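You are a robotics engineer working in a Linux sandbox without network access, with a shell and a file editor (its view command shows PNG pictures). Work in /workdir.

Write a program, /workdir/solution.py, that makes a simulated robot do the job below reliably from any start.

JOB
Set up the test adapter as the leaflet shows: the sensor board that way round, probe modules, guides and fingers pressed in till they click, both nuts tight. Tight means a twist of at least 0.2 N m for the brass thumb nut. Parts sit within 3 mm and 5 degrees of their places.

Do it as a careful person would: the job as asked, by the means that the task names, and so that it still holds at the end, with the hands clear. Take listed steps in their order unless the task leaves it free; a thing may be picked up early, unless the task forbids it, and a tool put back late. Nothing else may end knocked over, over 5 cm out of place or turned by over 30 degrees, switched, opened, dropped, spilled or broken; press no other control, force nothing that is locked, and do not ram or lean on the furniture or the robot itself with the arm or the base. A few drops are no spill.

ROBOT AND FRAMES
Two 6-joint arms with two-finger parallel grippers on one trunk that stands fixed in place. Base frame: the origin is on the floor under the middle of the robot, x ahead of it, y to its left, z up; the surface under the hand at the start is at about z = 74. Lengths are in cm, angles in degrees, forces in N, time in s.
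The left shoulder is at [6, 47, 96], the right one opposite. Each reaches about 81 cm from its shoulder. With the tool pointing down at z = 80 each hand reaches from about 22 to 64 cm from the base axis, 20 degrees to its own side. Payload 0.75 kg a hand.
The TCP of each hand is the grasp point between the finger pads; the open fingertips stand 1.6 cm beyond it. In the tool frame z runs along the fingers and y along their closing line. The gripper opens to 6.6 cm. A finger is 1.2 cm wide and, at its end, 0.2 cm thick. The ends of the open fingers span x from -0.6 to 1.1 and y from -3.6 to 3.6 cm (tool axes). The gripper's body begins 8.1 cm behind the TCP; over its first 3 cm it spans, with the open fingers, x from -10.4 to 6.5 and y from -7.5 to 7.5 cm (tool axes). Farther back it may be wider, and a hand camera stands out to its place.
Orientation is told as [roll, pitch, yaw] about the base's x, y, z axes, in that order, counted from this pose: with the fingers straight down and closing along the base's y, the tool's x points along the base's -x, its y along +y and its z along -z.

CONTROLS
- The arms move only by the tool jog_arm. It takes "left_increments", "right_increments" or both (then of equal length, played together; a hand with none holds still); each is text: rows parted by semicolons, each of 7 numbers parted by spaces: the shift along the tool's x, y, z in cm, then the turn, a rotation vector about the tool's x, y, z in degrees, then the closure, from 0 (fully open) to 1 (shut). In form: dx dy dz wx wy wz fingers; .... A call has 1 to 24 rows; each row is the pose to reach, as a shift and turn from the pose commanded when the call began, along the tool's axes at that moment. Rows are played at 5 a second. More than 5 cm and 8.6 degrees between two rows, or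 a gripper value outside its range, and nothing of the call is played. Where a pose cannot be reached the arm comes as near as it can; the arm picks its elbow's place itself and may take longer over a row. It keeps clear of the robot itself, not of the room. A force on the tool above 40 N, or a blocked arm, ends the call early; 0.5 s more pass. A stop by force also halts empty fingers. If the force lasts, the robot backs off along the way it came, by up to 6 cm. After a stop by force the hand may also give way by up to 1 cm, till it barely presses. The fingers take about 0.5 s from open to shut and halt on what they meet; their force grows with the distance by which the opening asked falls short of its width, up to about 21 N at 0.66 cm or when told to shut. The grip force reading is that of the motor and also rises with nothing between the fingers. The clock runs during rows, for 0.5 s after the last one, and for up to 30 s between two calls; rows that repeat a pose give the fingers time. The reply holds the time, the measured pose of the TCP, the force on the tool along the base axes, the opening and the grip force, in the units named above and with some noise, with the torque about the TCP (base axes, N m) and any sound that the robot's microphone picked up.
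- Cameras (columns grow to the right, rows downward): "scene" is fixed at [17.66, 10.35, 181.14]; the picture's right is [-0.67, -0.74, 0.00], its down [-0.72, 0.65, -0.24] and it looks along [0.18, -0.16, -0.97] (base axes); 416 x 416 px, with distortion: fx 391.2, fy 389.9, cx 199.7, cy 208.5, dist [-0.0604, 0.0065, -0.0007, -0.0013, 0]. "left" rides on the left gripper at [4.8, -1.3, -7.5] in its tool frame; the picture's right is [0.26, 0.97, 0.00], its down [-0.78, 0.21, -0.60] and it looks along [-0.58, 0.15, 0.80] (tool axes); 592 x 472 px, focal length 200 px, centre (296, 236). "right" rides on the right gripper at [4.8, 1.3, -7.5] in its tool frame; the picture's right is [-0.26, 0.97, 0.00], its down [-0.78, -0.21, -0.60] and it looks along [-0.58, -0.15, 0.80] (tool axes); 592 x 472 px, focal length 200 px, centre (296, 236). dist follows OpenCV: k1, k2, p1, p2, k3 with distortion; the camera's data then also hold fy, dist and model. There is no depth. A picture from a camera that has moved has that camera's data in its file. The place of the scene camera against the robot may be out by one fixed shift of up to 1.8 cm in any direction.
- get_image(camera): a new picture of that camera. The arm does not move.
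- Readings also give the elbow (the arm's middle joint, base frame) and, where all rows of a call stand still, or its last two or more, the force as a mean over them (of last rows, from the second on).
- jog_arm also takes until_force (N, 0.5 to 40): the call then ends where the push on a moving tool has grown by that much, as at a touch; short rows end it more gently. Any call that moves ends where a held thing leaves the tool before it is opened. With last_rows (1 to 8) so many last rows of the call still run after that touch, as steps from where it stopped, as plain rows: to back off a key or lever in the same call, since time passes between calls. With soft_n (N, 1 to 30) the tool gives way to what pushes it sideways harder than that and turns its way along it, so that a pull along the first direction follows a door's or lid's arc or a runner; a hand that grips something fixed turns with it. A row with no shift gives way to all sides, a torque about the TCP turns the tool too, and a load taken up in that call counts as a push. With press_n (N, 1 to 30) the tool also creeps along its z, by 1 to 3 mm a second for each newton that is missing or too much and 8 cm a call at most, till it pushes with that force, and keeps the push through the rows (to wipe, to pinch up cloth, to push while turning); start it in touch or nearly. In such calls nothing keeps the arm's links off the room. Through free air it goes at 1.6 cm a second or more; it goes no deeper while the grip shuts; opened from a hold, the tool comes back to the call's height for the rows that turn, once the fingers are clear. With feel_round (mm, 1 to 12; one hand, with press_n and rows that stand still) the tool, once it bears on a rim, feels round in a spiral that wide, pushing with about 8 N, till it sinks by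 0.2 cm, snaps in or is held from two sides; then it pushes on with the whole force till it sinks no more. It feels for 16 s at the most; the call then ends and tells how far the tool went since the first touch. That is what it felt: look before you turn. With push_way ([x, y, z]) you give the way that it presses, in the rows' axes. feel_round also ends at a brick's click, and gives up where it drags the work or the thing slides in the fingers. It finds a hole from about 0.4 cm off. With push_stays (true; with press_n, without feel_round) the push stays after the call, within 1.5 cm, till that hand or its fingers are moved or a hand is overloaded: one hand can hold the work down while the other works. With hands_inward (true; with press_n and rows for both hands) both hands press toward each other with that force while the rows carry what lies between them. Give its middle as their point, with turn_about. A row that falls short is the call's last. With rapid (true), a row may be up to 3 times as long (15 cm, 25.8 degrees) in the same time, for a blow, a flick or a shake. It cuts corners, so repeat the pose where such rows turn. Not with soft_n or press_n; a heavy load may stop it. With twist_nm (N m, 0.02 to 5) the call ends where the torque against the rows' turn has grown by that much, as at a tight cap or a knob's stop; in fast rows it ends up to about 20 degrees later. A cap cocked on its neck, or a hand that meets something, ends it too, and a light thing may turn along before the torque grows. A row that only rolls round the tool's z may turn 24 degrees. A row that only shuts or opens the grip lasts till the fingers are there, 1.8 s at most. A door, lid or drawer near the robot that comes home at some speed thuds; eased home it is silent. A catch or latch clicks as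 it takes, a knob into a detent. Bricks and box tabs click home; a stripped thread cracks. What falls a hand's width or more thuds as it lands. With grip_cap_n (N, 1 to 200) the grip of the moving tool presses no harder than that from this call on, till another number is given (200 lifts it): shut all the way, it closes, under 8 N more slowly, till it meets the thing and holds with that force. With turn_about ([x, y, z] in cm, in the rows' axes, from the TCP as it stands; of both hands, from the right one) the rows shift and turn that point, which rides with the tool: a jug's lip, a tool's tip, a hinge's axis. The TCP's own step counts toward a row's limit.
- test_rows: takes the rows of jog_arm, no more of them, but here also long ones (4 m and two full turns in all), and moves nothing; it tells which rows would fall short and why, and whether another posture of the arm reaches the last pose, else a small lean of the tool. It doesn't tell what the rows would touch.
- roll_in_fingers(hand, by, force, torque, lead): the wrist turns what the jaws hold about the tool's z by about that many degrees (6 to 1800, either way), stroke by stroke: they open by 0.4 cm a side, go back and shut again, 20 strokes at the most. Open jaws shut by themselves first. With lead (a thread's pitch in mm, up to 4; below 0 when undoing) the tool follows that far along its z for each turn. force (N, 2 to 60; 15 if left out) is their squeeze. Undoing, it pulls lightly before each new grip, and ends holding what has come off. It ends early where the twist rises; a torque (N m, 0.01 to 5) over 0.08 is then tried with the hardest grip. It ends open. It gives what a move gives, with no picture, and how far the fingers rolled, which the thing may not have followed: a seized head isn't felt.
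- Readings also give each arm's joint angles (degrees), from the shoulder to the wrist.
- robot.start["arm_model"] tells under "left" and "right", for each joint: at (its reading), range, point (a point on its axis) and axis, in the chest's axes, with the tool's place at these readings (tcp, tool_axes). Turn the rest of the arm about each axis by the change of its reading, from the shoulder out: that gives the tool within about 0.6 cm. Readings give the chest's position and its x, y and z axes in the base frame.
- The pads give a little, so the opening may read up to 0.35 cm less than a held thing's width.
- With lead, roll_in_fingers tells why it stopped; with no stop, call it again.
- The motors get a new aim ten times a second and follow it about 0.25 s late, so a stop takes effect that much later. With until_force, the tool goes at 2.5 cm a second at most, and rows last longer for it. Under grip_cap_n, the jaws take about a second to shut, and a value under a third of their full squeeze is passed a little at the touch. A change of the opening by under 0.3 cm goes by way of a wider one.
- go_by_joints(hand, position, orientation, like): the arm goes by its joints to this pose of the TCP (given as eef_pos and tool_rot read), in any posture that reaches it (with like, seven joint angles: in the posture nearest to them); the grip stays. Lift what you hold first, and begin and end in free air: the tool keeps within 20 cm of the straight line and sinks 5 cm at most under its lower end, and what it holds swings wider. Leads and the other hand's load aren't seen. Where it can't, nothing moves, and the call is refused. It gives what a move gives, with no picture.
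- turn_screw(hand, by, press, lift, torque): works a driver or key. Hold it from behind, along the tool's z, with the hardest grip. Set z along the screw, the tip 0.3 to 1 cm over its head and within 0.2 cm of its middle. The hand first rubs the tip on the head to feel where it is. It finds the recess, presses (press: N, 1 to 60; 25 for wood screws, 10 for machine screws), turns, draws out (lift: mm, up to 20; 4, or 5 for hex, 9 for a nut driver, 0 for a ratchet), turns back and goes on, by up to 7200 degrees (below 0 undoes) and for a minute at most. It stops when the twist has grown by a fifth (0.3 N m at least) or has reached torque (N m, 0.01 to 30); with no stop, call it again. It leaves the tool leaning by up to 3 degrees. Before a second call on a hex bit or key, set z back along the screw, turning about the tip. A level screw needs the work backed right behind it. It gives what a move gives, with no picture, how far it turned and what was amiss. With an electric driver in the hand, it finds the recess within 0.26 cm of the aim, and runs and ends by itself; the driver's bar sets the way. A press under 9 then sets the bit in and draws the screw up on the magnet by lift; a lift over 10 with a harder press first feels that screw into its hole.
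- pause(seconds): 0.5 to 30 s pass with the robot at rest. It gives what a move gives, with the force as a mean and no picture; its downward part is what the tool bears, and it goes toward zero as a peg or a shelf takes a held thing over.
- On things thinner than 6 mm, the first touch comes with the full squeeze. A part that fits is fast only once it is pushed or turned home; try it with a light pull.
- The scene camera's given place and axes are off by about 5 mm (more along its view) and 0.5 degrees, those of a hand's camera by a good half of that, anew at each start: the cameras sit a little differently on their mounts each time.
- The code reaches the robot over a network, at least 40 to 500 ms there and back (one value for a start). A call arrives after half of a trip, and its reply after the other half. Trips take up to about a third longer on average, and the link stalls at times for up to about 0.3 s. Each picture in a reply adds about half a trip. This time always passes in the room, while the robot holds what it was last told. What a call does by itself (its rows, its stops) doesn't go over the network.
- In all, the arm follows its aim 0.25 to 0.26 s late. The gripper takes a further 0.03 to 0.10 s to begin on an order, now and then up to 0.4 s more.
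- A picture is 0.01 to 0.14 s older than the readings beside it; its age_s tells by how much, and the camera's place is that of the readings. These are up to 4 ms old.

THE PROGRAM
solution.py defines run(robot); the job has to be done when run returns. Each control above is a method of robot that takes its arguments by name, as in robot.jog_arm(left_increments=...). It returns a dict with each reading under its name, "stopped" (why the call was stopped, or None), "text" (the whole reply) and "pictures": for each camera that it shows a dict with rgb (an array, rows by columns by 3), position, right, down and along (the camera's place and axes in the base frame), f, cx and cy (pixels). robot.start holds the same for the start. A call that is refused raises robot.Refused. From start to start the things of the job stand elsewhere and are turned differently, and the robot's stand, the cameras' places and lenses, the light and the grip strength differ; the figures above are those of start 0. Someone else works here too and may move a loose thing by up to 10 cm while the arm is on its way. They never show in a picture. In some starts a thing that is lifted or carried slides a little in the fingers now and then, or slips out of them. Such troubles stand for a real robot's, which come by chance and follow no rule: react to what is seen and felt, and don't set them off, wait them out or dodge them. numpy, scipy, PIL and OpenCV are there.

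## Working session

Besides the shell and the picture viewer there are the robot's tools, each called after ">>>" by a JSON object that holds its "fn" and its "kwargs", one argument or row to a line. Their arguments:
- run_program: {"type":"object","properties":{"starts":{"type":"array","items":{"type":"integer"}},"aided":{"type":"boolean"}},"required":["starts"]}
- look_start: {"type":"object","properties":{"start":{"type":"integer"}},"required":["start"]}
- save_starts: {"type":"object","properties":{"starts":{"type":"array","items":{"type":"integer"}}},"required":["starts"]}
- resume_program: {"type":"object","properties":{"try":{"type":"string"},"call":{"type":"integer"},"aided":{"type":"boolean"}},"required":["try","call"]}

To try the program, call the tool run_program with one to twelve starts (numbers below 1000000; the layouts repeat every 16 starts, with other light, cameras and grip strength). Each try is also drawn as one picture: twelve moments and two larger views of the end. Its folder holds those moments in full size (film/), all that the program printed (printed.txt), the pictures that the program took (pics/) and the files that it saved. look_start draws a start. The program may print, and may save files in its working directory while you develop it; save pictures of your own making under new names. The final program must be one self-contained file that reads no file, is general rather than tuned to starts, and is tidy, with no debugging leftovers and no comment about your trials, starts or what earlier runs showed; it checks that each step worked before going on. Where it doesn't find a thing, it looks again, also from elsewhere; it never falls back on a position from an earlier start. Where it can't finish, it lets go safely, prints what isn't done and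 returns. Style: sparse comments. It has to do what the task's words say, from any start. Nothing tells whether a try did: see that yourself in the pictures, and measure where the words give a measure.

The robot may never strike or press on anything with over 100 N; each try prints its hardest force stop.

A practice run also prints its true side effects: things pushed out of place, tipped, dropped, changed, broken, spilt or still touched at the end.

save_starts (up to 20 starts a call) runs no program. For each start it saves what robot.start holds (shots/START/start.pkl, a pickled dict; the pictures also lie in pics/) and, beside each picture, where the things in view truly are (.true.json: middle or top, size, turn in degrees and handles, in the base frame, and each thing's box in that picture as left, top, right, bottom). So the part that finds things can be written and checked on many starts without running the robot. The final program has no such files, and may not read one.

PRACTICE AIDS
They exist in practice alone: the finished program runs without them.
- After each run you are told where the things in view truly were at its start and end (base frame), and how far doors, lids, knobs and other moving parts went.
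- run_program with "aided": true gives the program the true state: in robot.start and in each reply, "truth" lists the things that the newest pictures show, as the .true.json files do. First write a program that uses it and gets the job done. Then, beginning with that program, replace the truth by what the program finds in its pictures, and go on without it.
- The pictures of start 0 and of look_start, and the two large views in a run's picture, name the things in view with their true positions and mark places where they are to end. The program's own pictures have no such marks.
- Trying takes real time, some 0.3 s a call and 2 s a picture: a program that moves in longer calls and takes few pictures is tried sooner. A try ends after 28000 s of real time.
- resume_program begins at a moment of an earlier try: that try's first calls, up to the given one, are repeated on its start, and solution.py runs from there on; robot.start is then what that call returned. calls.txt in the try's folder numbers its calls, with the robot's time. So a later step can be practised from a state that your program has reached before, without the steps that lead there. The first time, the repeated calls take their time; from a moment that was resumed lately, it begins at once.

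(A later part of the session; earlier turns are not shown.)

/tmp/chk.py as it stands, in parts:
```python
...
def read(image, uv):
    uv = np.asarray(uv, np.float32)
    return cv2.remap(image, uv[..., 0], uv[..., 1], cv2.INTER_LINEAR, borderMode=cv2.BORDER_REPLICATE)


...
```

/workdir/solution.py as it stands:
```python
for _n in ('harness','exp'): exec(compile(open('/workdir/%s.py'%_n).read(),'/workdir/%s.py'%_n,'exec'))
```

```bash
cd /workdir && for s in 300 302 303; do echo == $s; awk '/===== red/{f=1} f' runs/059_start$s/out.txt | grep -v "cand\|hover" | head -32 | cut -c1-200; done
```

```text
== 300
===== red probe module [0.   4.75 0.  ] attempt 0 call 65
plan red probe module direct 5.20 ('right', 64, 47)
go right [ 35.4  -24.35  82.83] floor 81.0 least 1.00 wanted 0.90 31
sight red probe module share 0.79 n 192 tint 1.00 [ 0.26 -0.01  0.01 -0.01  0.14 -0.15] #55
grip 1.56 of 1.70 [-0.04 -0.06 -0.06 -0.06 -0.29 -0.06]
  held 0.79 0.79 n 45 [-0.04  0.   -0.04 -0.33 -0.43 -0.34] 1.56 #56
go right [58.18  0.13 82.38] floor 81.0 least 1.80 wanted 1.00 44
  base [0.01 0.01 0.02 0.02 0.07 0.1 ]
HALT the red probe module has slid round in the fingers
===== red probe module [0.   4.75 0.  ] attempt 1 call 78
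go right [ 37.62 -15.36  80.65] floor 81.0 least 2.70 wanted 1.00 19
put [-0.23 -0.19 -0.24 -0.44  0.25 -0.02] [-4.9, -3.0, 8.6]
  release 2.09 2.09
go right [ 36.81 -17.8   87.98] floor 81.0 least 1.00 wanted 0.90 20
  spot 1.73 (0, array([ 38.1 , -14.58,  75.41])) #57 TRUE [38.2, -14.5, 75.6] y154 t0 [37.5, -29.1, 76.1] y-68 t0
go right [ 38.01 -16.44  83.98] floor 0.0 least 1.00 wanted 0.90 4
  spot 1.79 (0, array([ 38.11, -14.58,  75.41])) #58 TRUE [38.2, -14.5, 75.6] y154 t0 [37.5, -29.1, 76.1] y-68 t0
plan red probe module direct 5.07 ('right', 64, 47)
go right [ 37.86 -14.26  82.21] floor 81.0 least 1.00 wanted 0.90 35
sight red probe module share 0.91 n 39 tint 1.00 [-0.02 -0.17 -0.01  0.01  0.01 -0.62] #59
grip 1.54 of 1.70 [ 0.08  0.   -0.05 -0.05 -0.15  0.04]
  held 0.88 0.88 n 50 [-0.05 -0.01 -0.05  0.13 -0.47  0.09] 1.54 #60
go right [58.19  0.15 82.37] floor 81.0 least 2.03 wanted 1.00 42
  base [ 0.01  0.    0.03 -0.03  0.08  0.04]
  held 0.77 0.77 n 44 [-0.04 -0.02 -0.06 -0.22 -0.28 -0.27] 1.54 #61
land (0, 0) [0.03 0.07 0.09] 2.8 [ 0.1  -0.04 -0.02]
   push 4 0 [-0.01  0.05 -0.11] 4.7
   push 7 0 [-0.01  0.02 -0.14] 10.3
   push 6 4 [ 0.03  0.02 -0.16] 9.0
   push 6 -4 [ 0.06  0.02 -0.2 ] 8.3
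   push 8 0 [ 0.05  0.02 -0.2 ] 8.2
  base [ 0.01 -0.02  0.03 -0.04  0.07 -0.07]
== 302
===== red probe module [0.   4.75 0.  ] attempt 0 call 48
plan red probe module direct 5.44 ('right', 64, 47)
go right [ 36.03 -28.16  82.77] floor 81.0 least 1.00 wanted 0.90 31
sight red probe module share 0.75 n 181 tint 0.98 [ 0.16  0.    0.09 -0.21 -0.14 -0.11] #41
grip 1.57 of 1.70 [ 0.09 -0.06 -0.09  0.05 -0.29 -0.03]
  held 0.76 0.76 n 46 [-0.15  0.   -0.08 -0.49 -0.83 -0.49] 1.57 #42
go right [58.51  0.2  82.28] floor 81.0 least 2.02 wanted 1.00 42
  base [ 0.02 -0.02  0.02  0.1   0.1   0.05]
  held 0.67 0.67 n 40 [-0.16 -0.01 -0.09 -2.81 -2.29 -2.72] 1.53 #43
land (0, 0) [0.13 0.07 0.04] 4.8 [0.07 0.21 0.  ]
   push 4 0 [ 0.1   0.17 -0.07] 8.3
   push 7 0 [ 0.04  0.15 -0.1 ] 10.5
   push 6 4 [ 0.08  0.23 -0.1 ] 9.4
   push 6 -4 [ 0.04  0.18 -0.09] 8.7
   push 8 0 [ 0.02  0.14 -0.11] 10.6
  base [ 0.01 -0.01  0.02  0.07  0.02  0.03]
  held 0.38 0.82 n 36 [-0.22  0.04  0.12 -5.5  -3.09 -7.19] 1.5 #44
   seen [ 0.17  0.3  -0.25] lean 1.2
   bear 4 0 [0.03 0.03 0.02] [-0.5, -0.1, 10.5]
   bear 7 0 [0.03 0.04 0.02] [1.0, -1.2, 12.6]
   bear 10 0 [0.02 0.04 0.02] [3.2, 2.8, 14.0]
   bear 10 -5 [-0.02 -0.    0.02] [5.6, 4.2, 14.6]
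   bear 13 0 [-0.04 -0.06  0.  ] [-3.6, -2.5, 17.1]
   bear 13 5 [-0.02 -0.03 -0.01] [-6.1, -5.1, 17.3]
   bear 13 -4 [-0.02 -0.03 -0.02] [7.8, 6.6, 18.4]
   bear 16 0 [-0.02 -0.04 -0.02] [-4.0, -2.5, 21.3]
   bear 16 7 [-0.   -0.02 -0.04] [-2.4, -2.8, 18.5]
   bear 16 -5 [-0.07 -0.09 -0.13] [13.3, 8.9, 19.6]
HALT the red probe module does not go home
===== red probe module [0.   4.75 0.  ] attempt 1 call 83
HALT the red probe module has slid round in the fingers
===== red probe module [0.   4.75 0.  ] attempt 2 call 86
== 303
===== red probe module [0.   4.75 0.  ] attempt 0 call 49
plan red probe module direct 4.70 ('right', 64, 51)
go left [ 24.  56. 100.] floor 81.0 least 1.00 wanted 0.90 21
go right [ 46.67 -19.36  82.75] floor 81.0 least 1.00 wanted 0.90 20
sight red probe module share 0.84 n 126 tint 1.00 [ 0.01  0.09 -0.08 -0.06  0.18 -0.09] #42
grip 1.57 of 1.70 [ 0.16 -0.   -0.06  0.13 -0.16  0.08]
  held 0.80 0.80 n 48 [-0.09  0.03 -0.09  0.99 -0.06  0.96] 1.57 #43
go right [58.23  0.32 82.27] floor 81.0 least 2.03 wanted 1.00 17
  base [ 0.    0.03  0.03 -0.01  0.03  0.03]
  held 0.81 0.81 n 49 [-0.08  0.04 -0.07  0.57 -0.05  0.6 ] 1.57 #44
land (0, 0) [0.22 0.14 0.32] 5.5 [ 0.22 -0.21 -0.08]
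   push 4 0 [0.25 0.15 0.31] 6.7
  base [0.02 0.02 0.01 0.02 0.04 0.12]
HALT the red probe module has slid round in the fingers
===== red probe module [0.   4.75 0.  ] attempt 1 call 70
go right [ 37.63 -15.46  80.56] floor 81.0 least 2.70 wanted 1.00 20
put [-0.24 -0.3  -0.22 -0.67  0.24  0.19] [-3.6, -3.0, 8.0]
  release 2.07 2.10
go right [ 36.84 -17.72  88.02] floor 81.0 least 1.00 wanted 0.90 22
  spot 1.88 (0, array([ 37.64, -15.56,  75.41])) #45 TRUE [37.7, -15.7, 75.6] y-26 t0 [44.7, -23.3, 76.1] y-122 t0
go right [ 37.54 -17.47  84.02] floor 0.0 least 1.00 wanted 0.90 4
  spot 1.88 (0, array([ 37.62, -15.54,  75.41])) #46 TRUE [37.7, -15.7, 75.6] y-26 t0 [44.7, -23.3, 76.1] y-122 t0
plan red probe module direct 5.27 ('right', 64, 47)
go right [ 37.37 -15.22  82.2 ] floor 81.0 least 1.00 wanted 0.90 35
sight red probe module share 0.88 n 38 tint 0.98 [ 0.01 -0.13 -0.01  0.    0.    0.14] #47
grip 1.54 of 1.70 [ 0.05 -0.12 -0.14 -0.2   0.06  0.26]
  held 0.84 0.84 n 48 [-0.1   0.03 -0.19  0.35 -0.22  0.45] 1.54 #48
go right [58.32  0.48 82.23] floor 81.0 least 2.03 wanted 1.00 41
  base [ 0.02  0.    0.01 -0.01  0.03  0.01]
  held 0.81 0.81 n 46 [-0.08  0.03 -0.17  0.44 -0.67  0.52] 1.54 #49
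land (0, 0) [ 0.08  0.1  -0.03] 4.0 [-0.   -0.15  0.05]
   push 4 0 [-0.01  0.07 -0.23] 8.7
```

```bash
cd /workdir && cat src/c_arm.py
```

```text
# ------------------------------------------------------------------ the hand

OPEN = 6.6
TIP = np.array([0.25, 0.0, 1.68])
BLADE = np.array([(-0.23, 0.05, 1.7), (0.75, 0.05, 1.7), (-0.23, 0.25, 1.7), (0.75, 0.25, 1.7), (2.15, 0.45, -4.0),
                  (2.15, 2.67, -4.0), (-2.65, 0.7, -5.1), (-2.4, 0.75, -5.7), (-2.0, 2.7, -5.5)])
KNUCKLE = np.array([(x, d, z) for x, z in ((2.15, -4.0), (2.5, -4.7), (2.58, -5.4), (2.3, -5.8), (0, -5.9))
                    for d in (0.55, 2.75)])
SLIDE = np.array([(x, d, z) for x in (-1.9, 1.95) for d in (0.78, 2.75) for z in (-5.8, -7.4)])


def on_finger(points, width, sign):
    return (np.asarray(points, float) + [0, width / 2, 0]) * [1, sign, 1]


def finger_edges(width):
    shape = Shape()
    for sign in (-1, 1):
        shape.line(*on_finger([(0.71, 0.57, 1.72), (1.48, 1.97, -1.78)], width, sign))
        shape.line(*on_finger([(-0.23, 0.09, 1.72), (-2.41, 0.68, -4.28)], width, sign))
        shape.line(*on_finger([(0.71, 0.05, 1.72), (-0.23, 0.05, 1.72)], width, sign), 2.0)
    return shape


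class Halt(Exception):
    """A step did not work out."""


# ------------------------------------------------------------------- the arm

STIFFNESS = np.radians([77.0, 260.0, 220.0, 48.0, 80.0, 12.0])
LIMITS = np.array([[-170, 170], [-100, 68.8], [22, 160], [-168, 168], [-100, 121], [-168, 168]])


def pose_read(reply, side):
    turn = Rotation.from_euler('xyz', reply[side + '_tool_rot'], degrees=True).as_matrix()
    return frame(reply[side + '_eef_pos'], turn @ DOWN)


def gap(A, B):
    """Shift and turn from A to B along the base's axes."""
    return np.r_[B[:3, 3] - A[:3, 3], unrot(B[:3, :3] @ A[:3, :3].T)]


class Arm:
    """One arm. Poses are true ones: the readings with the joints' offsets added.

    Friction leaves each joint a dead band round its aim; lean tells at which end of it the joint rests.
    """

    def __init__(self, robot, side, heard):
        self.robot, self.side, self.heard = robot, side, heard
        self.nominal = inv(pose_read(robot.start, side)) @ View(robot.start['pictures'][side]).pose
        self.errors = np.zeros(12)
        self.take(robot.start)
        self.aim, self.lean, self.lost = self.q.copy(), np.zeros(6), True
        self.trim, self.closure, self.slope = np.zeros((2, 6)), 0.0, UP

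    def take(self, reply):
        self.fuse(np.delete(reply[self.side + '_joint angles'], 2).astype(float), pose_read(reply, self.side))
        self.width = float(reply[self.side + '_width'])
        self.heard += re.findall('snap|pop', str(reply.get('heard')))
        self.reply = reply

    def fuse(self, q, T):
        weight = 1 / np.r_[[0.015] * 3, [0.05] * 3]
        A = np.vstack([jacobian(self.side, q) * weight[:, None], np.eye(6) / 0.08])
        self.q = q + np.linalg.lstsq(A, np.r_[gap(forward(self.side, q), T) * weight, np.zeros(6)], rcond=None)[0]

    @property
    def pose(self):
        return forward(self.side, self.q + self.errors[:6])

    def camera(self, errors=None):
        errors = self.errors if errors is None else errors
        return forward(self.side, self.q + errors[:6]) @ nudge(self.nominal, errors[6:])

    def joints(self, T, near=None):
        return joints_for(self.side, T, None if near is None else near + self.errors[:6]) - self.errors[:6]

    def view_of(self, picture):
        view = View(picture)
        self.fuse(self.q, view.pose @ inv(self.nominal))
        view.pose = nudge(self.nominal, self.errors[6:])
        mask = np.zeros_like(view.free)
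        for part in (BLADE, KNUCKLE, SLIDE):
            for sign in (-1, 1):
                outline = np.clip(view.project(on_finger(part, self.width, sign)), -5000, 5000)
                cv2.fillConvexPoly(mask, cv2.convexHull(np.rint(outline).astype(np.int32)), 1)
        view.free[cv2.dilate(mask, np.ones((7, 7), np.uint8)) > 0] = 0
        view.pose = self.camera()
        return view

    def look(self):
        return self.view_of(self.robot.get_image(camera=self.side)['pictures'][self.side])

    def silhouette(self, view):
        """The pixels of another camera's view that this arm may cover."""
        shoulder, mask = sided(self.side, frame(SHOULDER))[:3, 3], np.zeros_like(view.free)
        hand = apply(self.pose, [(0, 0, -HAND), (-9, 0, -11), (2, 0, -8), (0, 0, -3)])
        chain = np.vstack([shoulder - 15 * UP, shoulder, self.reply[self.side + '_elbow'], hand])
        for point in apply(inv(view.pose), np.linspace(chain[:-1], chain[1:], 8).reshape(-1, 3)):
            if point[2] > 10:
                cv2.circle(mask, tuple(int(v) for v in view.pixels(point)), int(9.5 * view.focal[0] / point[2]), 1, -1)
        return mask

    def band(self, q):
        """Middle and half width of each joint's dead band, which follow the arm's weight."""
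        J = jacobian(self.side, q)
        elbow = 30.6 * np.sin(np.radians(q[1] + 11.2))
        wrist = norm(wrist_of(self.side, forward(self.side, q))[:2])
        sag = 0.12 + 0.02 * elbow + 0.0112 * wrist + 0.25 * max(-J[2, 4], 0)
        middle = np.array([0, -sag, -0.42, 1.1 * J[2, 3], 0.4 * J[2, 4], 0])
        return middle, np.array([0.13, 0.1 + 0.68 * sag, 0.4, 0.15, 0.19, 0.14])

    def send(self, aims, closures=None, **options):
        start = forward(self.side, self.aim)
        closures = [self.closure] * len(aims) if closures is None else closures
        rows = ';'.join(' '.join('%.4f' % v for v in np.r_[between(start, forward(self.side, q)), c])
                        for q, c in zip(aims, closures))
        reply = self.robot.jog_arm(**{self.side + '_increments': rows}, **options)
        self.aim, self.closure = np.array(aims[-1]), closures[-1]
        self.take(reply)
        if reply['stopped'] or 'out of reach' in reply['text']:
            self.aim, self.lean, self.lost = self.q + self.band(self.q)[0], np.zeros(6), True
            return False
        return True

    def play(self, aims, **options):
        """Sends the aims in as many rows and calls as the limits ask for."""
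        rows, last = [], self.aim
        for q in aims:
            step = gap(forward(self.side, last), forward(self.side, q))
            n = int(max(norm(step[:3]) / 4.5, norm(step[3:]) / 7.8, np.abs(q - last).max() / 12)) + 1
            rows += [last + (q - last) * k / n for k in range(1, n + 1)]
            last = q
        rows += 3 * [last] * bool(last[2] < 36)  # a nearly straight arm takes longer to settle
        calls = -(-len(rows) // 24)
        return all(self.send(part, **options) for part in np.array_split(np.array(rows), calls))

    def regain(self):
        """Makes the commanded pose known again; the hand must be in free air."""
        aim = self.q + self.band(self.q)[0]
        aim[2] = max(aim[2], LIMITS[2, 0] + 4)
        T = forward(self.side, aim)
        turn = Rotation.from_matrix(T[:3, :3] @ DOWN).as_euler('xyz', degrees=True)
        try:
            self.take(self.robot.go_by_joints(hand=self.side, position=T[:3, 3].tolist(), orientation=turn.tolist(),
                                              like=np.insert(aim, 2, 0).tolist()))
        except self.robot.Refused:
            return
        self.aim, self.lean, self.lost = aim, np.zeros(6), False

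    def offset(self, q, lean):
        """How far the aim must lie from q for the joints to come to rest there from that side."""
        middle, half = self.band(q)
        return middle + 0.95 * half * lean + (self.trim[0] * (1 - lean) + self.trim[1] * (1 + lean)) / 2

    def follow(self, path, width=None):
        """Moves along joint angles, taking up each joint's dead band."""
        if self.lost:
            self.regain()
        aims, last, path = [], self.q, np.array(path)
        if width is not None:
            self.closure, aims = float(np.clip(1 - width / OPEN, 0, 1)), [self.aim] * 2
        for k, q in enumerate(path):
            ahead = path[min(k + 1, len(path) - 1):] - last
            first = ahead[(np.abs(ahead) > 0.06).argmax(0), np.arange(6)]
            lean = np.where(np.abs(first) > 0.06, np.sign(first), self.lean)
            if k == 0 and (lean != self.lean)[:3].any():
                aims.append(last + 0.9 * self.offset(last, lean) + 0.1 * self.offset(last, self.lean))
            aims.append(q + self.offset(q, lean))
            self.lean, last = lean, q
        if not self.play(aims):
            raise Halt('the %s arm was stopped on its way' % self.side)

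    def outward(self, T):
        return unit(np.r_[T[:2, 3] - sided(self.side, frame(SHOULDER))[:2, 3], 0])

    def slope_at(self, T):
        """A way up from T, per cm of height, along which the elbow keeps turning to one side."""
        out, q = self.outward(T), self.joints(T, self.q)
        up, near = ((self.joints(shifted(T, 0.3 * way), q) - q)[2] / 0.3 for way in (UP, -out))
        lean = max(0.0, 0.055 + (up + 0.2) / max(near, 0.5))
        if lean > 0.22 or q[2] < 33:
            lean = np.clip(-0.055 + (up - 0.2) / max(near, 0.5), -0.22, 0)
        return UP + lean * out

    def rise(self, T, height):
        """Goes to a place over T from which every joint comes down to it from one definite side."""
        low = self.joints(T, self.q)
        step = self.joints(shifted(T, height * self.slope), low) - low
        goal = low + np.where(np.abs(step) < 0.3, np.where(step < -0.15, -0.3, 0.3), step)
        self.follow([self.q + (goal - self.q) * t for t in (0.35, 0.7, 0.9, 1.0)])

    def land(self, T):
        """Comes down the slope to T in free air; what each joint then lacks teaches the trim."""
        height, start = max(self.pose[2, 3] - T[2, 3], 0.1), self.q
        heights = np.linspace(height, 0, int(height / 0.25) + 2)
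        line = np.array([self.joints(shifted(T, h * self.slope), start) for h in heights])
        aside = np.clip((heights / height - 0.4) / 0.6, 0, 1)[:, None] * (start - line[0])
        self.follow(np.clip(line + aside, np.minimum(start, line[-1]), np.maximum(start, line[-1]))[1:])
        for j in np.flatnonzero(np.abs(line[-1] - start) > 0.12):
            side = int(self.lean[j] > 0)
            self.trim[side, j] = np.clip(self.trim[side, j] + 0.4 * np.clip(line[-1, j] - self.q[j], -0.35, 0.35), -0.6, 0.6)

    def hover(self, T, point, height, tolerance):
        """Lands over T, anew till that point of the tool lies on the slope down to it; returns how high it then is."""
        self.slope = self.slope_at(shifted(T, (height / 2 + 0.5) * UP))
        for k in range(4):
            self.rise(shifted(T, height * self.slope), 1.6)
            self.land(shifted(T, height * self.slope))
            off = apply(self.pose, point) - apply(T, point)
            dbg('   hover', off - off[2] * self.slope * [1, 1, 0], 'slant %.2f' % (self.slope @ self.outward(T)), self.reply[self.side + '_ft_force'][2])
            if norm(off - off[2] * self.slope) < tolerance + 0.02 * k:
                break
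        return off[2]

    def slide(self, depth):
        """Goes on down the slope after a landing, with the joints' friction as it is."""
        step = self.joints(shifted(self.pose, -depth * self.slope), self.q) - self.q
        self.ramp(self.aim + step, int(abs(depth) / 0.25) + 1)

    def line_to(self, T, start=None, pace=2.5):
        """Joint angles along a straight line, easing in and out."""
        q = self.q if start is None else start
        A = forward(self.side, q + self.errors[:6])
        goal, step = self.joints(T, q), gap(A, T)
        return self.course(q, goal, [A[:3, 3], T[:3, 3]], pace) if norm(step[3:]) > 12 else self.straight(q, A, step, pace)

    def straight(self, q, A, step, pace):
        n, path = int(max(norm(step[:3]) / pace, norm(step[3:]) / 4) * 1.4) + 2, []
        for t in np.sin(np.arange(1, n + 1) / n * np.pi / 2):
            q = self.joints(frame(A[:3, 3] + t * step[:3], rot(t * step[3:]) @ A[:3, :3]), q)
            q[2] = max(q[2], LIMITS[2, 0] - 2)
            path.append(q)
        return path

    def course(self, q0, q1, places, pace=3.5, turning=(0.0, 1.0)):
        """Joint angles that lead the TCP through the places while the wrist's joints turn evenly."""
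        places = np.array(places)
        lengths = np.r_[0, np.cumsum(np.linalg.norm(np.diff(places, axis=0), axis=1) + 1e-6)]
        turn = np.abs(q1 - q0).max() / (turning[1] - turning[0])
        n = int(max(lengths[-1] / pace, turn / 7) * 1.25) + 3
        offsets, path, q = self.errors[:6], [], q0 + self.errors[:6]
        for s in np.arange(1, n) / n:
            t = s - 0.1 * np.sin(2 * np.pi * s)
            place = np.array([np.interp(t * lengths[-1], lengths, places[:, i]) for i in range(3)])
            q = np.r_[q[:3], (q0 + offsets + np.interp(t, turning, (0, 1)) * (q1 - q0))[3:]]
            for _ in range(12):
                wrist = wrist_of(self.side, frame(place, forward(self.side, q)[:3, :3]))
                wrist[:2] *= min(1.0, np.sqrt(max(60.15 ** 2 - wrist[2] ** 2, 1)) / norm(wrist[:2]))
                q[:3] += 0.7 * (arm_joints(wrist) - q[:3])
            path.append(q - offsets)
        return path + [q1]

    def move(self, T, pace=2.5):
        self.follow(self.line_to(T, pace=pace))

    def way(self, T, height):
        """Joint angles that lead up to that height, across and down to T."""
        here, there = self.pose[:3, 3], T[:3, 3]
        top = [np.r_[p[:2], max(height, p[2])] for p in (here, there)]
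        lengths = np.array([top[0][2] - here[2], norm(top[1] - top[0]), top[1][2] - there[2]]) + 0.5
        turning = np.cumsum(lengths)[:2] / lengths.sum() + np.array([-0.3, 0.3]) * lengths[[0, 2]] / lengths.sum()
        return self.course(self.q, self.joints(T), [here, *top, there], turning=turning)

    def fingers(self, width, rows=3):
        closure = float(np.clip(1 - width / OPEN, 0, 1))
        self.send([self.aim] * rows, [closure] * rows)

    def ramp(self, aim, rows=3):
        if not self.play([self.aim + (aim - self.aim) * k / rows for k in range(1, rows + 1)]):
            raise Halt('the %s arm was stopped while it pushed' % self.side)

    def push(self, q, down, outward, at):
        """Aims beyond the joint angles q so that the hand, held there, bears on a point with that force.

        Only the shoulder gives; friction keeps the other joints from wandering.
        """
        J, force = jacobian(self.side, q + self.errors[:6]), outward * self.outward(self.pose) - down * UP
        moment = np.cross(at - self.pose[:3, 3], force)
        load = (np.degrees(J[:3].T @ force) + J[3:].T @ moment) / 100 / STIFFNESS
        self.lean = np.eye(6)[1]
        self.ramp(q + self.offset(q, self.lean) + load, 2)


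class Rig:
    """Learns the joints' offsets, the cameras' mounts and the base plate's place from pictures of the plate."""

    def __init__(self, arms, base):
        self.arms = arms
        own = np.r_[0.5, 0.5, 0.5, 3.5, 3.5, 3.5, 0.3, 0.3, 0.35, 0.25, 0.25, 0.25]
        self.state = np.r_[np.zeros(24), base[:3, 3], yaw_of(base)]
        self.cov = np.diag(np.r_[own, own, 1.2, 1.2, 0.03, 2.5] ** 2)

    def base(self, state=None):
        state = self.state if state is None else state
        return frame(state[24:27], rz(state[27]))

    def own(self, arm, state):
        k = 12 * self.arms.index(arm)
        return state[k:k + 12]

    def linear(self, seen):
        now = seen(self.state)
        return now, np.array([between(now, seen(self.state + 0.01 * e)) for e in np.eye(28)]).T / 0.01

    def update(self, seen, measured, noise):
        start = self.state
        for _ in range(2):
            now, H = self.linear(seen)
            gain = self.cov @ H.T @ np.linalg.inv(H @ self.cov @ H.T + noise)
            self.state = start + gain @ (between(now, measured) + H @ (self.state - start))
        self.cov = self.cov - gain @ H @ self.cov
        for arm in self.arms:
            arm.errors = self.own(arm, self.state).copy()

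    def doubt(self, arm, T):
        """Covariance of a thing's pose as this arm's camera would tell it."""
        H = self.linear(lambda state: inv(arm.camera(self.own(arm, state))) @ T)[1]
        return H @ self.cov @ H.T

    def learn_mount(self, arm, picture):
        view = View(picture)
        view.pose, T = np.eye(4), inv(arm.nominal)
        weak = carried(spread([0.4] * 3, [0.3] * 3), T)
        fit = locate(view, finger_edges(arm.width), T, weak)
        if fit.share > 0.75:
            self.update(lambda state: inv(nudge(arm.nominal, self.own(arm, state)[6:])), fit.pose,
                        np.linalg.inv(fit.info) + np.diag(np.square([0.02, 0.02, 0.02, 0.1, 0.1, 0.1])))
        return fit.share > 0.75

    def learn_base(self, arm, view, shape, others=()):
        """Fits the base plate in this view; returns its pose there, or None."""
        def seen(state):
            return inv(arm.camera(self.own(arm, state))) @ self.base(state)

        flex = carried(spread([0.07] * 3, [0.12] * 3), inv(arm.pose) @ self.base())
        H = self.linear(seen)[1]
        cov = H @ self.cov @ H.T + np.linalg.inv(flex)
        search = locate if np.sqrt(np.diag(cov)[:3].max()) > 0.2 else lambda *a: refine(*a[:3], *a[2:], (4, 3, 2, 2))
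        fit = search(view, shape, self.base(), np.linalg.inv(2 * cov), others)
        if fit.share < 0.45 or fit.count < 25:
            return None
        measured = inv(view.pose) @ fit.pose
        self.update(seen, measured, 2 * np.linalg.inv(fit.info) + np.linalg.inv(flex))
        view.pose = arm.camera()
        return view.pose @ measured
```

```bash
cd /workdir && cat build.py && python3 build.py /tmp/chk.py && awk 'length>120{print FILENAME":"FNR": "$0}' src/*.py | grep -v "dbg(" | cut -c1-200; cat > lint.py <<'E'
import ast,sys,builtins,collections
src=open(sys.argv[1]).read(); t=ast.parse(src)
loads=collections.Counter(n.id for n in ast.walk(t) if isinstance(n,ast.Name) and isinstance(n.ctx,ast.Load))
attrs=collections.Counter(n.attr for n in ast.walk(t) if isinstance(n,ast.Attribute) and isinstance(n.ctx,ast.Load))
top=set()
for n in t.body:
    names=[n.name] if isinstance(n,(ast.FunctionDef,ast.ClassDef)) else [x.id for g in n.targets for x in ast.walk(g) if isinstance(x,ast.Name)] if isinstance(n,ast.Assign) else [a.asname or a.name for a in n.names] if isinstance(n,(ast.Import,ast.ImportFrom)) else []
    top|=set(names)
    for k in names:
        if not loads[k] and k!='run': print('unused global',k)
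    if isinstance(n,ast.ClassDef):
        for m in n.body:
            if isinstance(m,ast.FunctionDef) and not attrs[m.name] and m.name!='__init__' and "'%s'"%m.name not in src: print('unused method',n.name,m.name)
for a in {n.attr for n in ast.walk(t) if isinstance(n,ast.Attribute) and isinstance(n.ctx,ast.Store)}:
    if not attrs[a]: print('unused attr',a)
for f in [f for n in t.body for f in ([n] if isinstance(n,ast.FunctionDef) else n.body if isinstance(n,ast.ClassDef) else []) if isinstance(f,ast.FunctionDef)]:
    st={n.id for n in ast.walk(f) if isinstance(n,ast.Name) and isinstance(n.ctx,ast.Store)}|{a.arg for g in ast.walk(f) if isinstance(g,ast.arguments) for a in g.args+g.kwonlyargs+[x for x in (g.vararg,g.kwarg) if x]}|{g.name for g in ast.walk(f) if isinstance(g,(ast.FunctionDef,ast.ExceptHandler)) and g is not f and g.name}
    ld={n.id for n in ast.walk(f) if isinstance(n,ast.Name) and isinstance(n.ctx,ast.Load)}
    if st-ld-{'_','self'}: print('unused local',f.name,st-ld-{'_','self'})
    if ld-st-top-set(dir(builtins)): print('UNDEFINED',f.name,ld-st-top-set(dir(builtins)))
print('long lines',sum(len(l)>120 for l in src.split('\n')))
E
python3 lint.py /tmp/chk.py
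```

```text
"""python3 build.py [out]: concatenates src/*.py without dbg lines"""
import glob,sys,re
text=''.join(open(f).read() for f in sorted(glob.glob('/workdir/src/*.py')))
text=''.join(l for l in text.splitlines(True) if not l.lstrip().startswith('dbg('))
assert not re.search(r'\b(dbg|snap|say|truth)\(',text)
compile(text,'solution.py','exec')
open(sys.argv[1] if len(sys.argv)>1 else '/workdir/solution.py','w').write(text)
print(len(text.splitlines()),'lines')
2304 lines
src/b_vision.py:265:     """For each yaw and each patch of places: the pose there at which a resting shape's edges match best, with its score."""
src/b_vision.py:290:         return edge_match(view, prior, edges, points @ turns.transpose(0, 2, 1) + steps[:, None, :3]) - 0.004 * (z ** 2).sum(1)
src/b_wcolour.py:34:             likeness = step_up(light, *((0.0, 0.25) if colour == 'white' else (-0.75, -0.5))) * step_up(depth, 0.21, 0.13)
src/b_wcolour.py:73:     places = places[tint(view, colour, places[:, None] + np.vstack([points[::3] @ rz(a).T for a in (0, 60, 120)])) > 0.2]
src/b_wcolour.py:124:     return best / max(((labels > 0) & ~vague).sum(), 1), shifted(pose, np.r_[np.linalg.solve(per_cm, np.subtract(at, reach_px)), 0])
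src/c_arm.py:207:             self.trim[side, j] = np.clip(self.trim[side, j] + 0.4 * np.clip(line[-1, j] - self.q[j], -0.35, 0.35), -0.6, 0.6)
src/c_arm.py:231:         return self.course(q, goal, [A[:3, 3], T[:3, 3]], pace) if norm(step[3:]) > 12 else self.straight(q, A, step, pace)
src/d_parts.py:81:     return Shape().solid((0, -4.5), (23, 1.2), 0, 0.9).solid((0, 4.5), (23, 1.2), 0, 0.9).solid((0, 0), (1.2, 9), 0, 0.9)
src/d_parts.py:85:     shape, outline = Shape().solid((0.35, 0), (0.7, 42), 0, 29.7), ((0, -21, 0), (0, 21, 0), (0, 21, 29.7), (0, -21, 29.7))
src/e_plan.py:106:                 found += grips(floor + abs(cant) * (1 + width / 2) / 55, heading, width, floor, tilts=range(7, 64, 8), cant=cant)
src/e_plan.py:164:         """Adds the ways in which a small part of that body size may lie after a fall; details colour its other solids."""
src/e_plan.py:185:     """A part on the table; astray tells that it isn't where pose says, and fumbles how often it got away from a grip."""
src/e_plan.py:217: STAND = Kind('finger stand', block_shape(), slab('black', (5.8, 12.8), 4.0, corners((-1.8, 1.8), range(-5, 6, 2), (3.6,)))
src/e_plan.py:223:     corners((-1.9, 0, 1.9), (-10, -8.3, -6.6, 6.6, 8.3, 10), (PLATE,)), corners((-2.2, 2.2), range(-4, 5, 2), (PLATE,))]))
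src/e_plan.py:234:            + sum((grips(0.1, 90, 3.7, tilts=range(-15, 46, 10), cant=cant) for cant in (0, -7, 7, -13, 13, -19, 19)), []))
src/e_plan.py:241:              + grips(0.15, 69.6, 3.39, 0.5) + grips(0.15, -69.6, 3.39, 0.5)).fallen('black', (3.2, 1.2, 1.2), (ON_SIDE, ON_END))
src/e_plan.py:246:     ('mat', rim((0, 0), np.full(2, 4.4), 1.5), 0.5)], grips(1.3, 0, 1.76), ROUND).fallen('grey', (1.76, 1.76, TALL), (ON_SIDE,))
src/e_plan.py:249: WHITE_PIN, ORANGE_PIN = (Kind(name + ' finger', pin_shape(length), blob(colour, (1.5, 1.5), 0.9), grips(0.25, 0, 1.6), ROUND, False)
src/f_bench.py:94:         for arm in sorted(self.arms, key=lambda a: norm(sided(a.side, frame(SHOULDER))[:2, 3] - place) - 8 * (a is self.active)):
src/f_bench.py:140:                 found += [(score, rest, level @ rest.pose, support) for score, level in hunt(view, rest.spots, part, z, yaws, 5)
src/f_bench.py:145:         """Proposals for a small thing that may have fallen: at each coloured blob, the ways to lie that match its outline."""
src/f_bench.py:171:                       for score, pose in trace(view, kind.shape, rest.pose, places, range(0, max(rest.span, 1), 12)) if score > 0.55]
src/f_bench.py:178:         blobs = self.proposals(view, kind, area, kind.rests, [level for level in levels if all(level is not other for other in alike)])
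src/f_bench.py:198:         found = self.candidates(view, kind, area, levels) if len(rests) > 1 else self.proposals(view, kind, area, rests, levels)[:7]
src/f_bench.py:215:         """Looks for a thing in that view, and closer if in doubt; returns a margin (over 0 if sure), its rest and pose."""
src/f_bench.py:221:                 merit, rest, pose = self.spot(arm, arm.look(), kind, area, rests, [(z, area, on) for z, _, on in levels])
src/f_bench.py:239:                 best = max(best, self.seek(arm, view, kind, area, kind.rests, self.supports(kind, area)), key=lambda f: f[0])
src/f_bench.py:245:                                      and distance_to(other.kind.shape, apply(inv(other.pose) @ pose, skin(kind.shape))).min() < -0.45), None)
src/f_bench.py:290:         thing = Thing(kind, pose if kind.round or len(kind.turns) < 2 or abs(yaw_of(pose)) < 90 else pose @ kind.turns[1])
src/f_bench.py:326:                 hints += [pose[:2, 3] for _, pose in hunt(self.scene, kind.rests[0].spots + ALONE, WORK_AREA, TABLE, [0], 2)]
src/f_bench.py:328:             found = self.proposals(self.scene, kind, WORK_AREA, kind.rests[:1], [(GROUND.get(kind, TABLE), WORK_AREA, None)])
src/f_bench.py:343:                 place for place in places if missing and min(norm(thing.pose[:2, 3] - place) for thing in self.things) > 1.5):
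src/f_bench.py:346:                 searches = {kind: (arm, view, kind, area, kind.rests[:1], [(GROUND.get(kind, TABLE), area, None)]) for kind in kinds}
src/f_bench.py:353:                 kinds = [kind for kind in kinds if merits[kind] > 1.15 and kind in missing and (margin > 0 or kind is not best)]
src/f_bench.py:361:             fit = locate(self.scene, LEAFLET.shape, level @ frame((1, 0, 0)) @ lean, carried(spread(0.6, 1.5, 0.05, 0.1, 2, 2), lean))
src/g_hands.py:38:         found = {(arm, grip): stance(arm, thing.kind.turns[:1 if grip.rough else None], pose, grip, room, spare, rise, pivot=pivot)
src/g_hands.py:60:                 if apply(level, outline)[:, 0].min() > 23 and tint(self.scene, 'mat', apply(level, outline)[None])[0] > 0.9 \
src/g_hands.py:78:                         cost, T = stance(arm, thing.kind.turns, pose, grip.level, room, 1.2, 4, bound - more - grip.cost)
src/g_hands.py:167:         """Measures how the thing sits between the pads, where it can slide and pivot; returns how well that was seen."""
src/h_job.py:65:             if strain(arm, T) > 4 + strain(arm, goal @ hold.grip.pose) or hold.turned > (8 if hold.grip.cornered else 30):
src/h_job.py:79:             if self.clicked() or min(felt, (seat.entry - seen[2]) / 0.7) > enough and norm(seen[:2]) < 0.45 and lean < 7:
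src/h_job.py:104:         """Pushes down, and to and fro, ever harder till it clicks or the hand has sunk that far; then eases off to keep."""
src/h_job.py:171:         fits = [locate(view, thing.kind.shape, T, spread(0.1, 0.1, up, tip, tip, turn), self.placed()) for T, up in tries]
src/h_job.py:193:         cost, arm, T = min(((cost + tightness(*np.subtract(room.clearance(arm.side, shifted(T, -0.4 * UP), 0.0), 0.15)), arm, T)
src/h_job.py:354:         """Presses guides or fingers home again if fewer clicks hold than should; one that has come out is fitted anew."""
unused global TIP
unused attr heading
unused local proposals {'area'}
long lines 45
```

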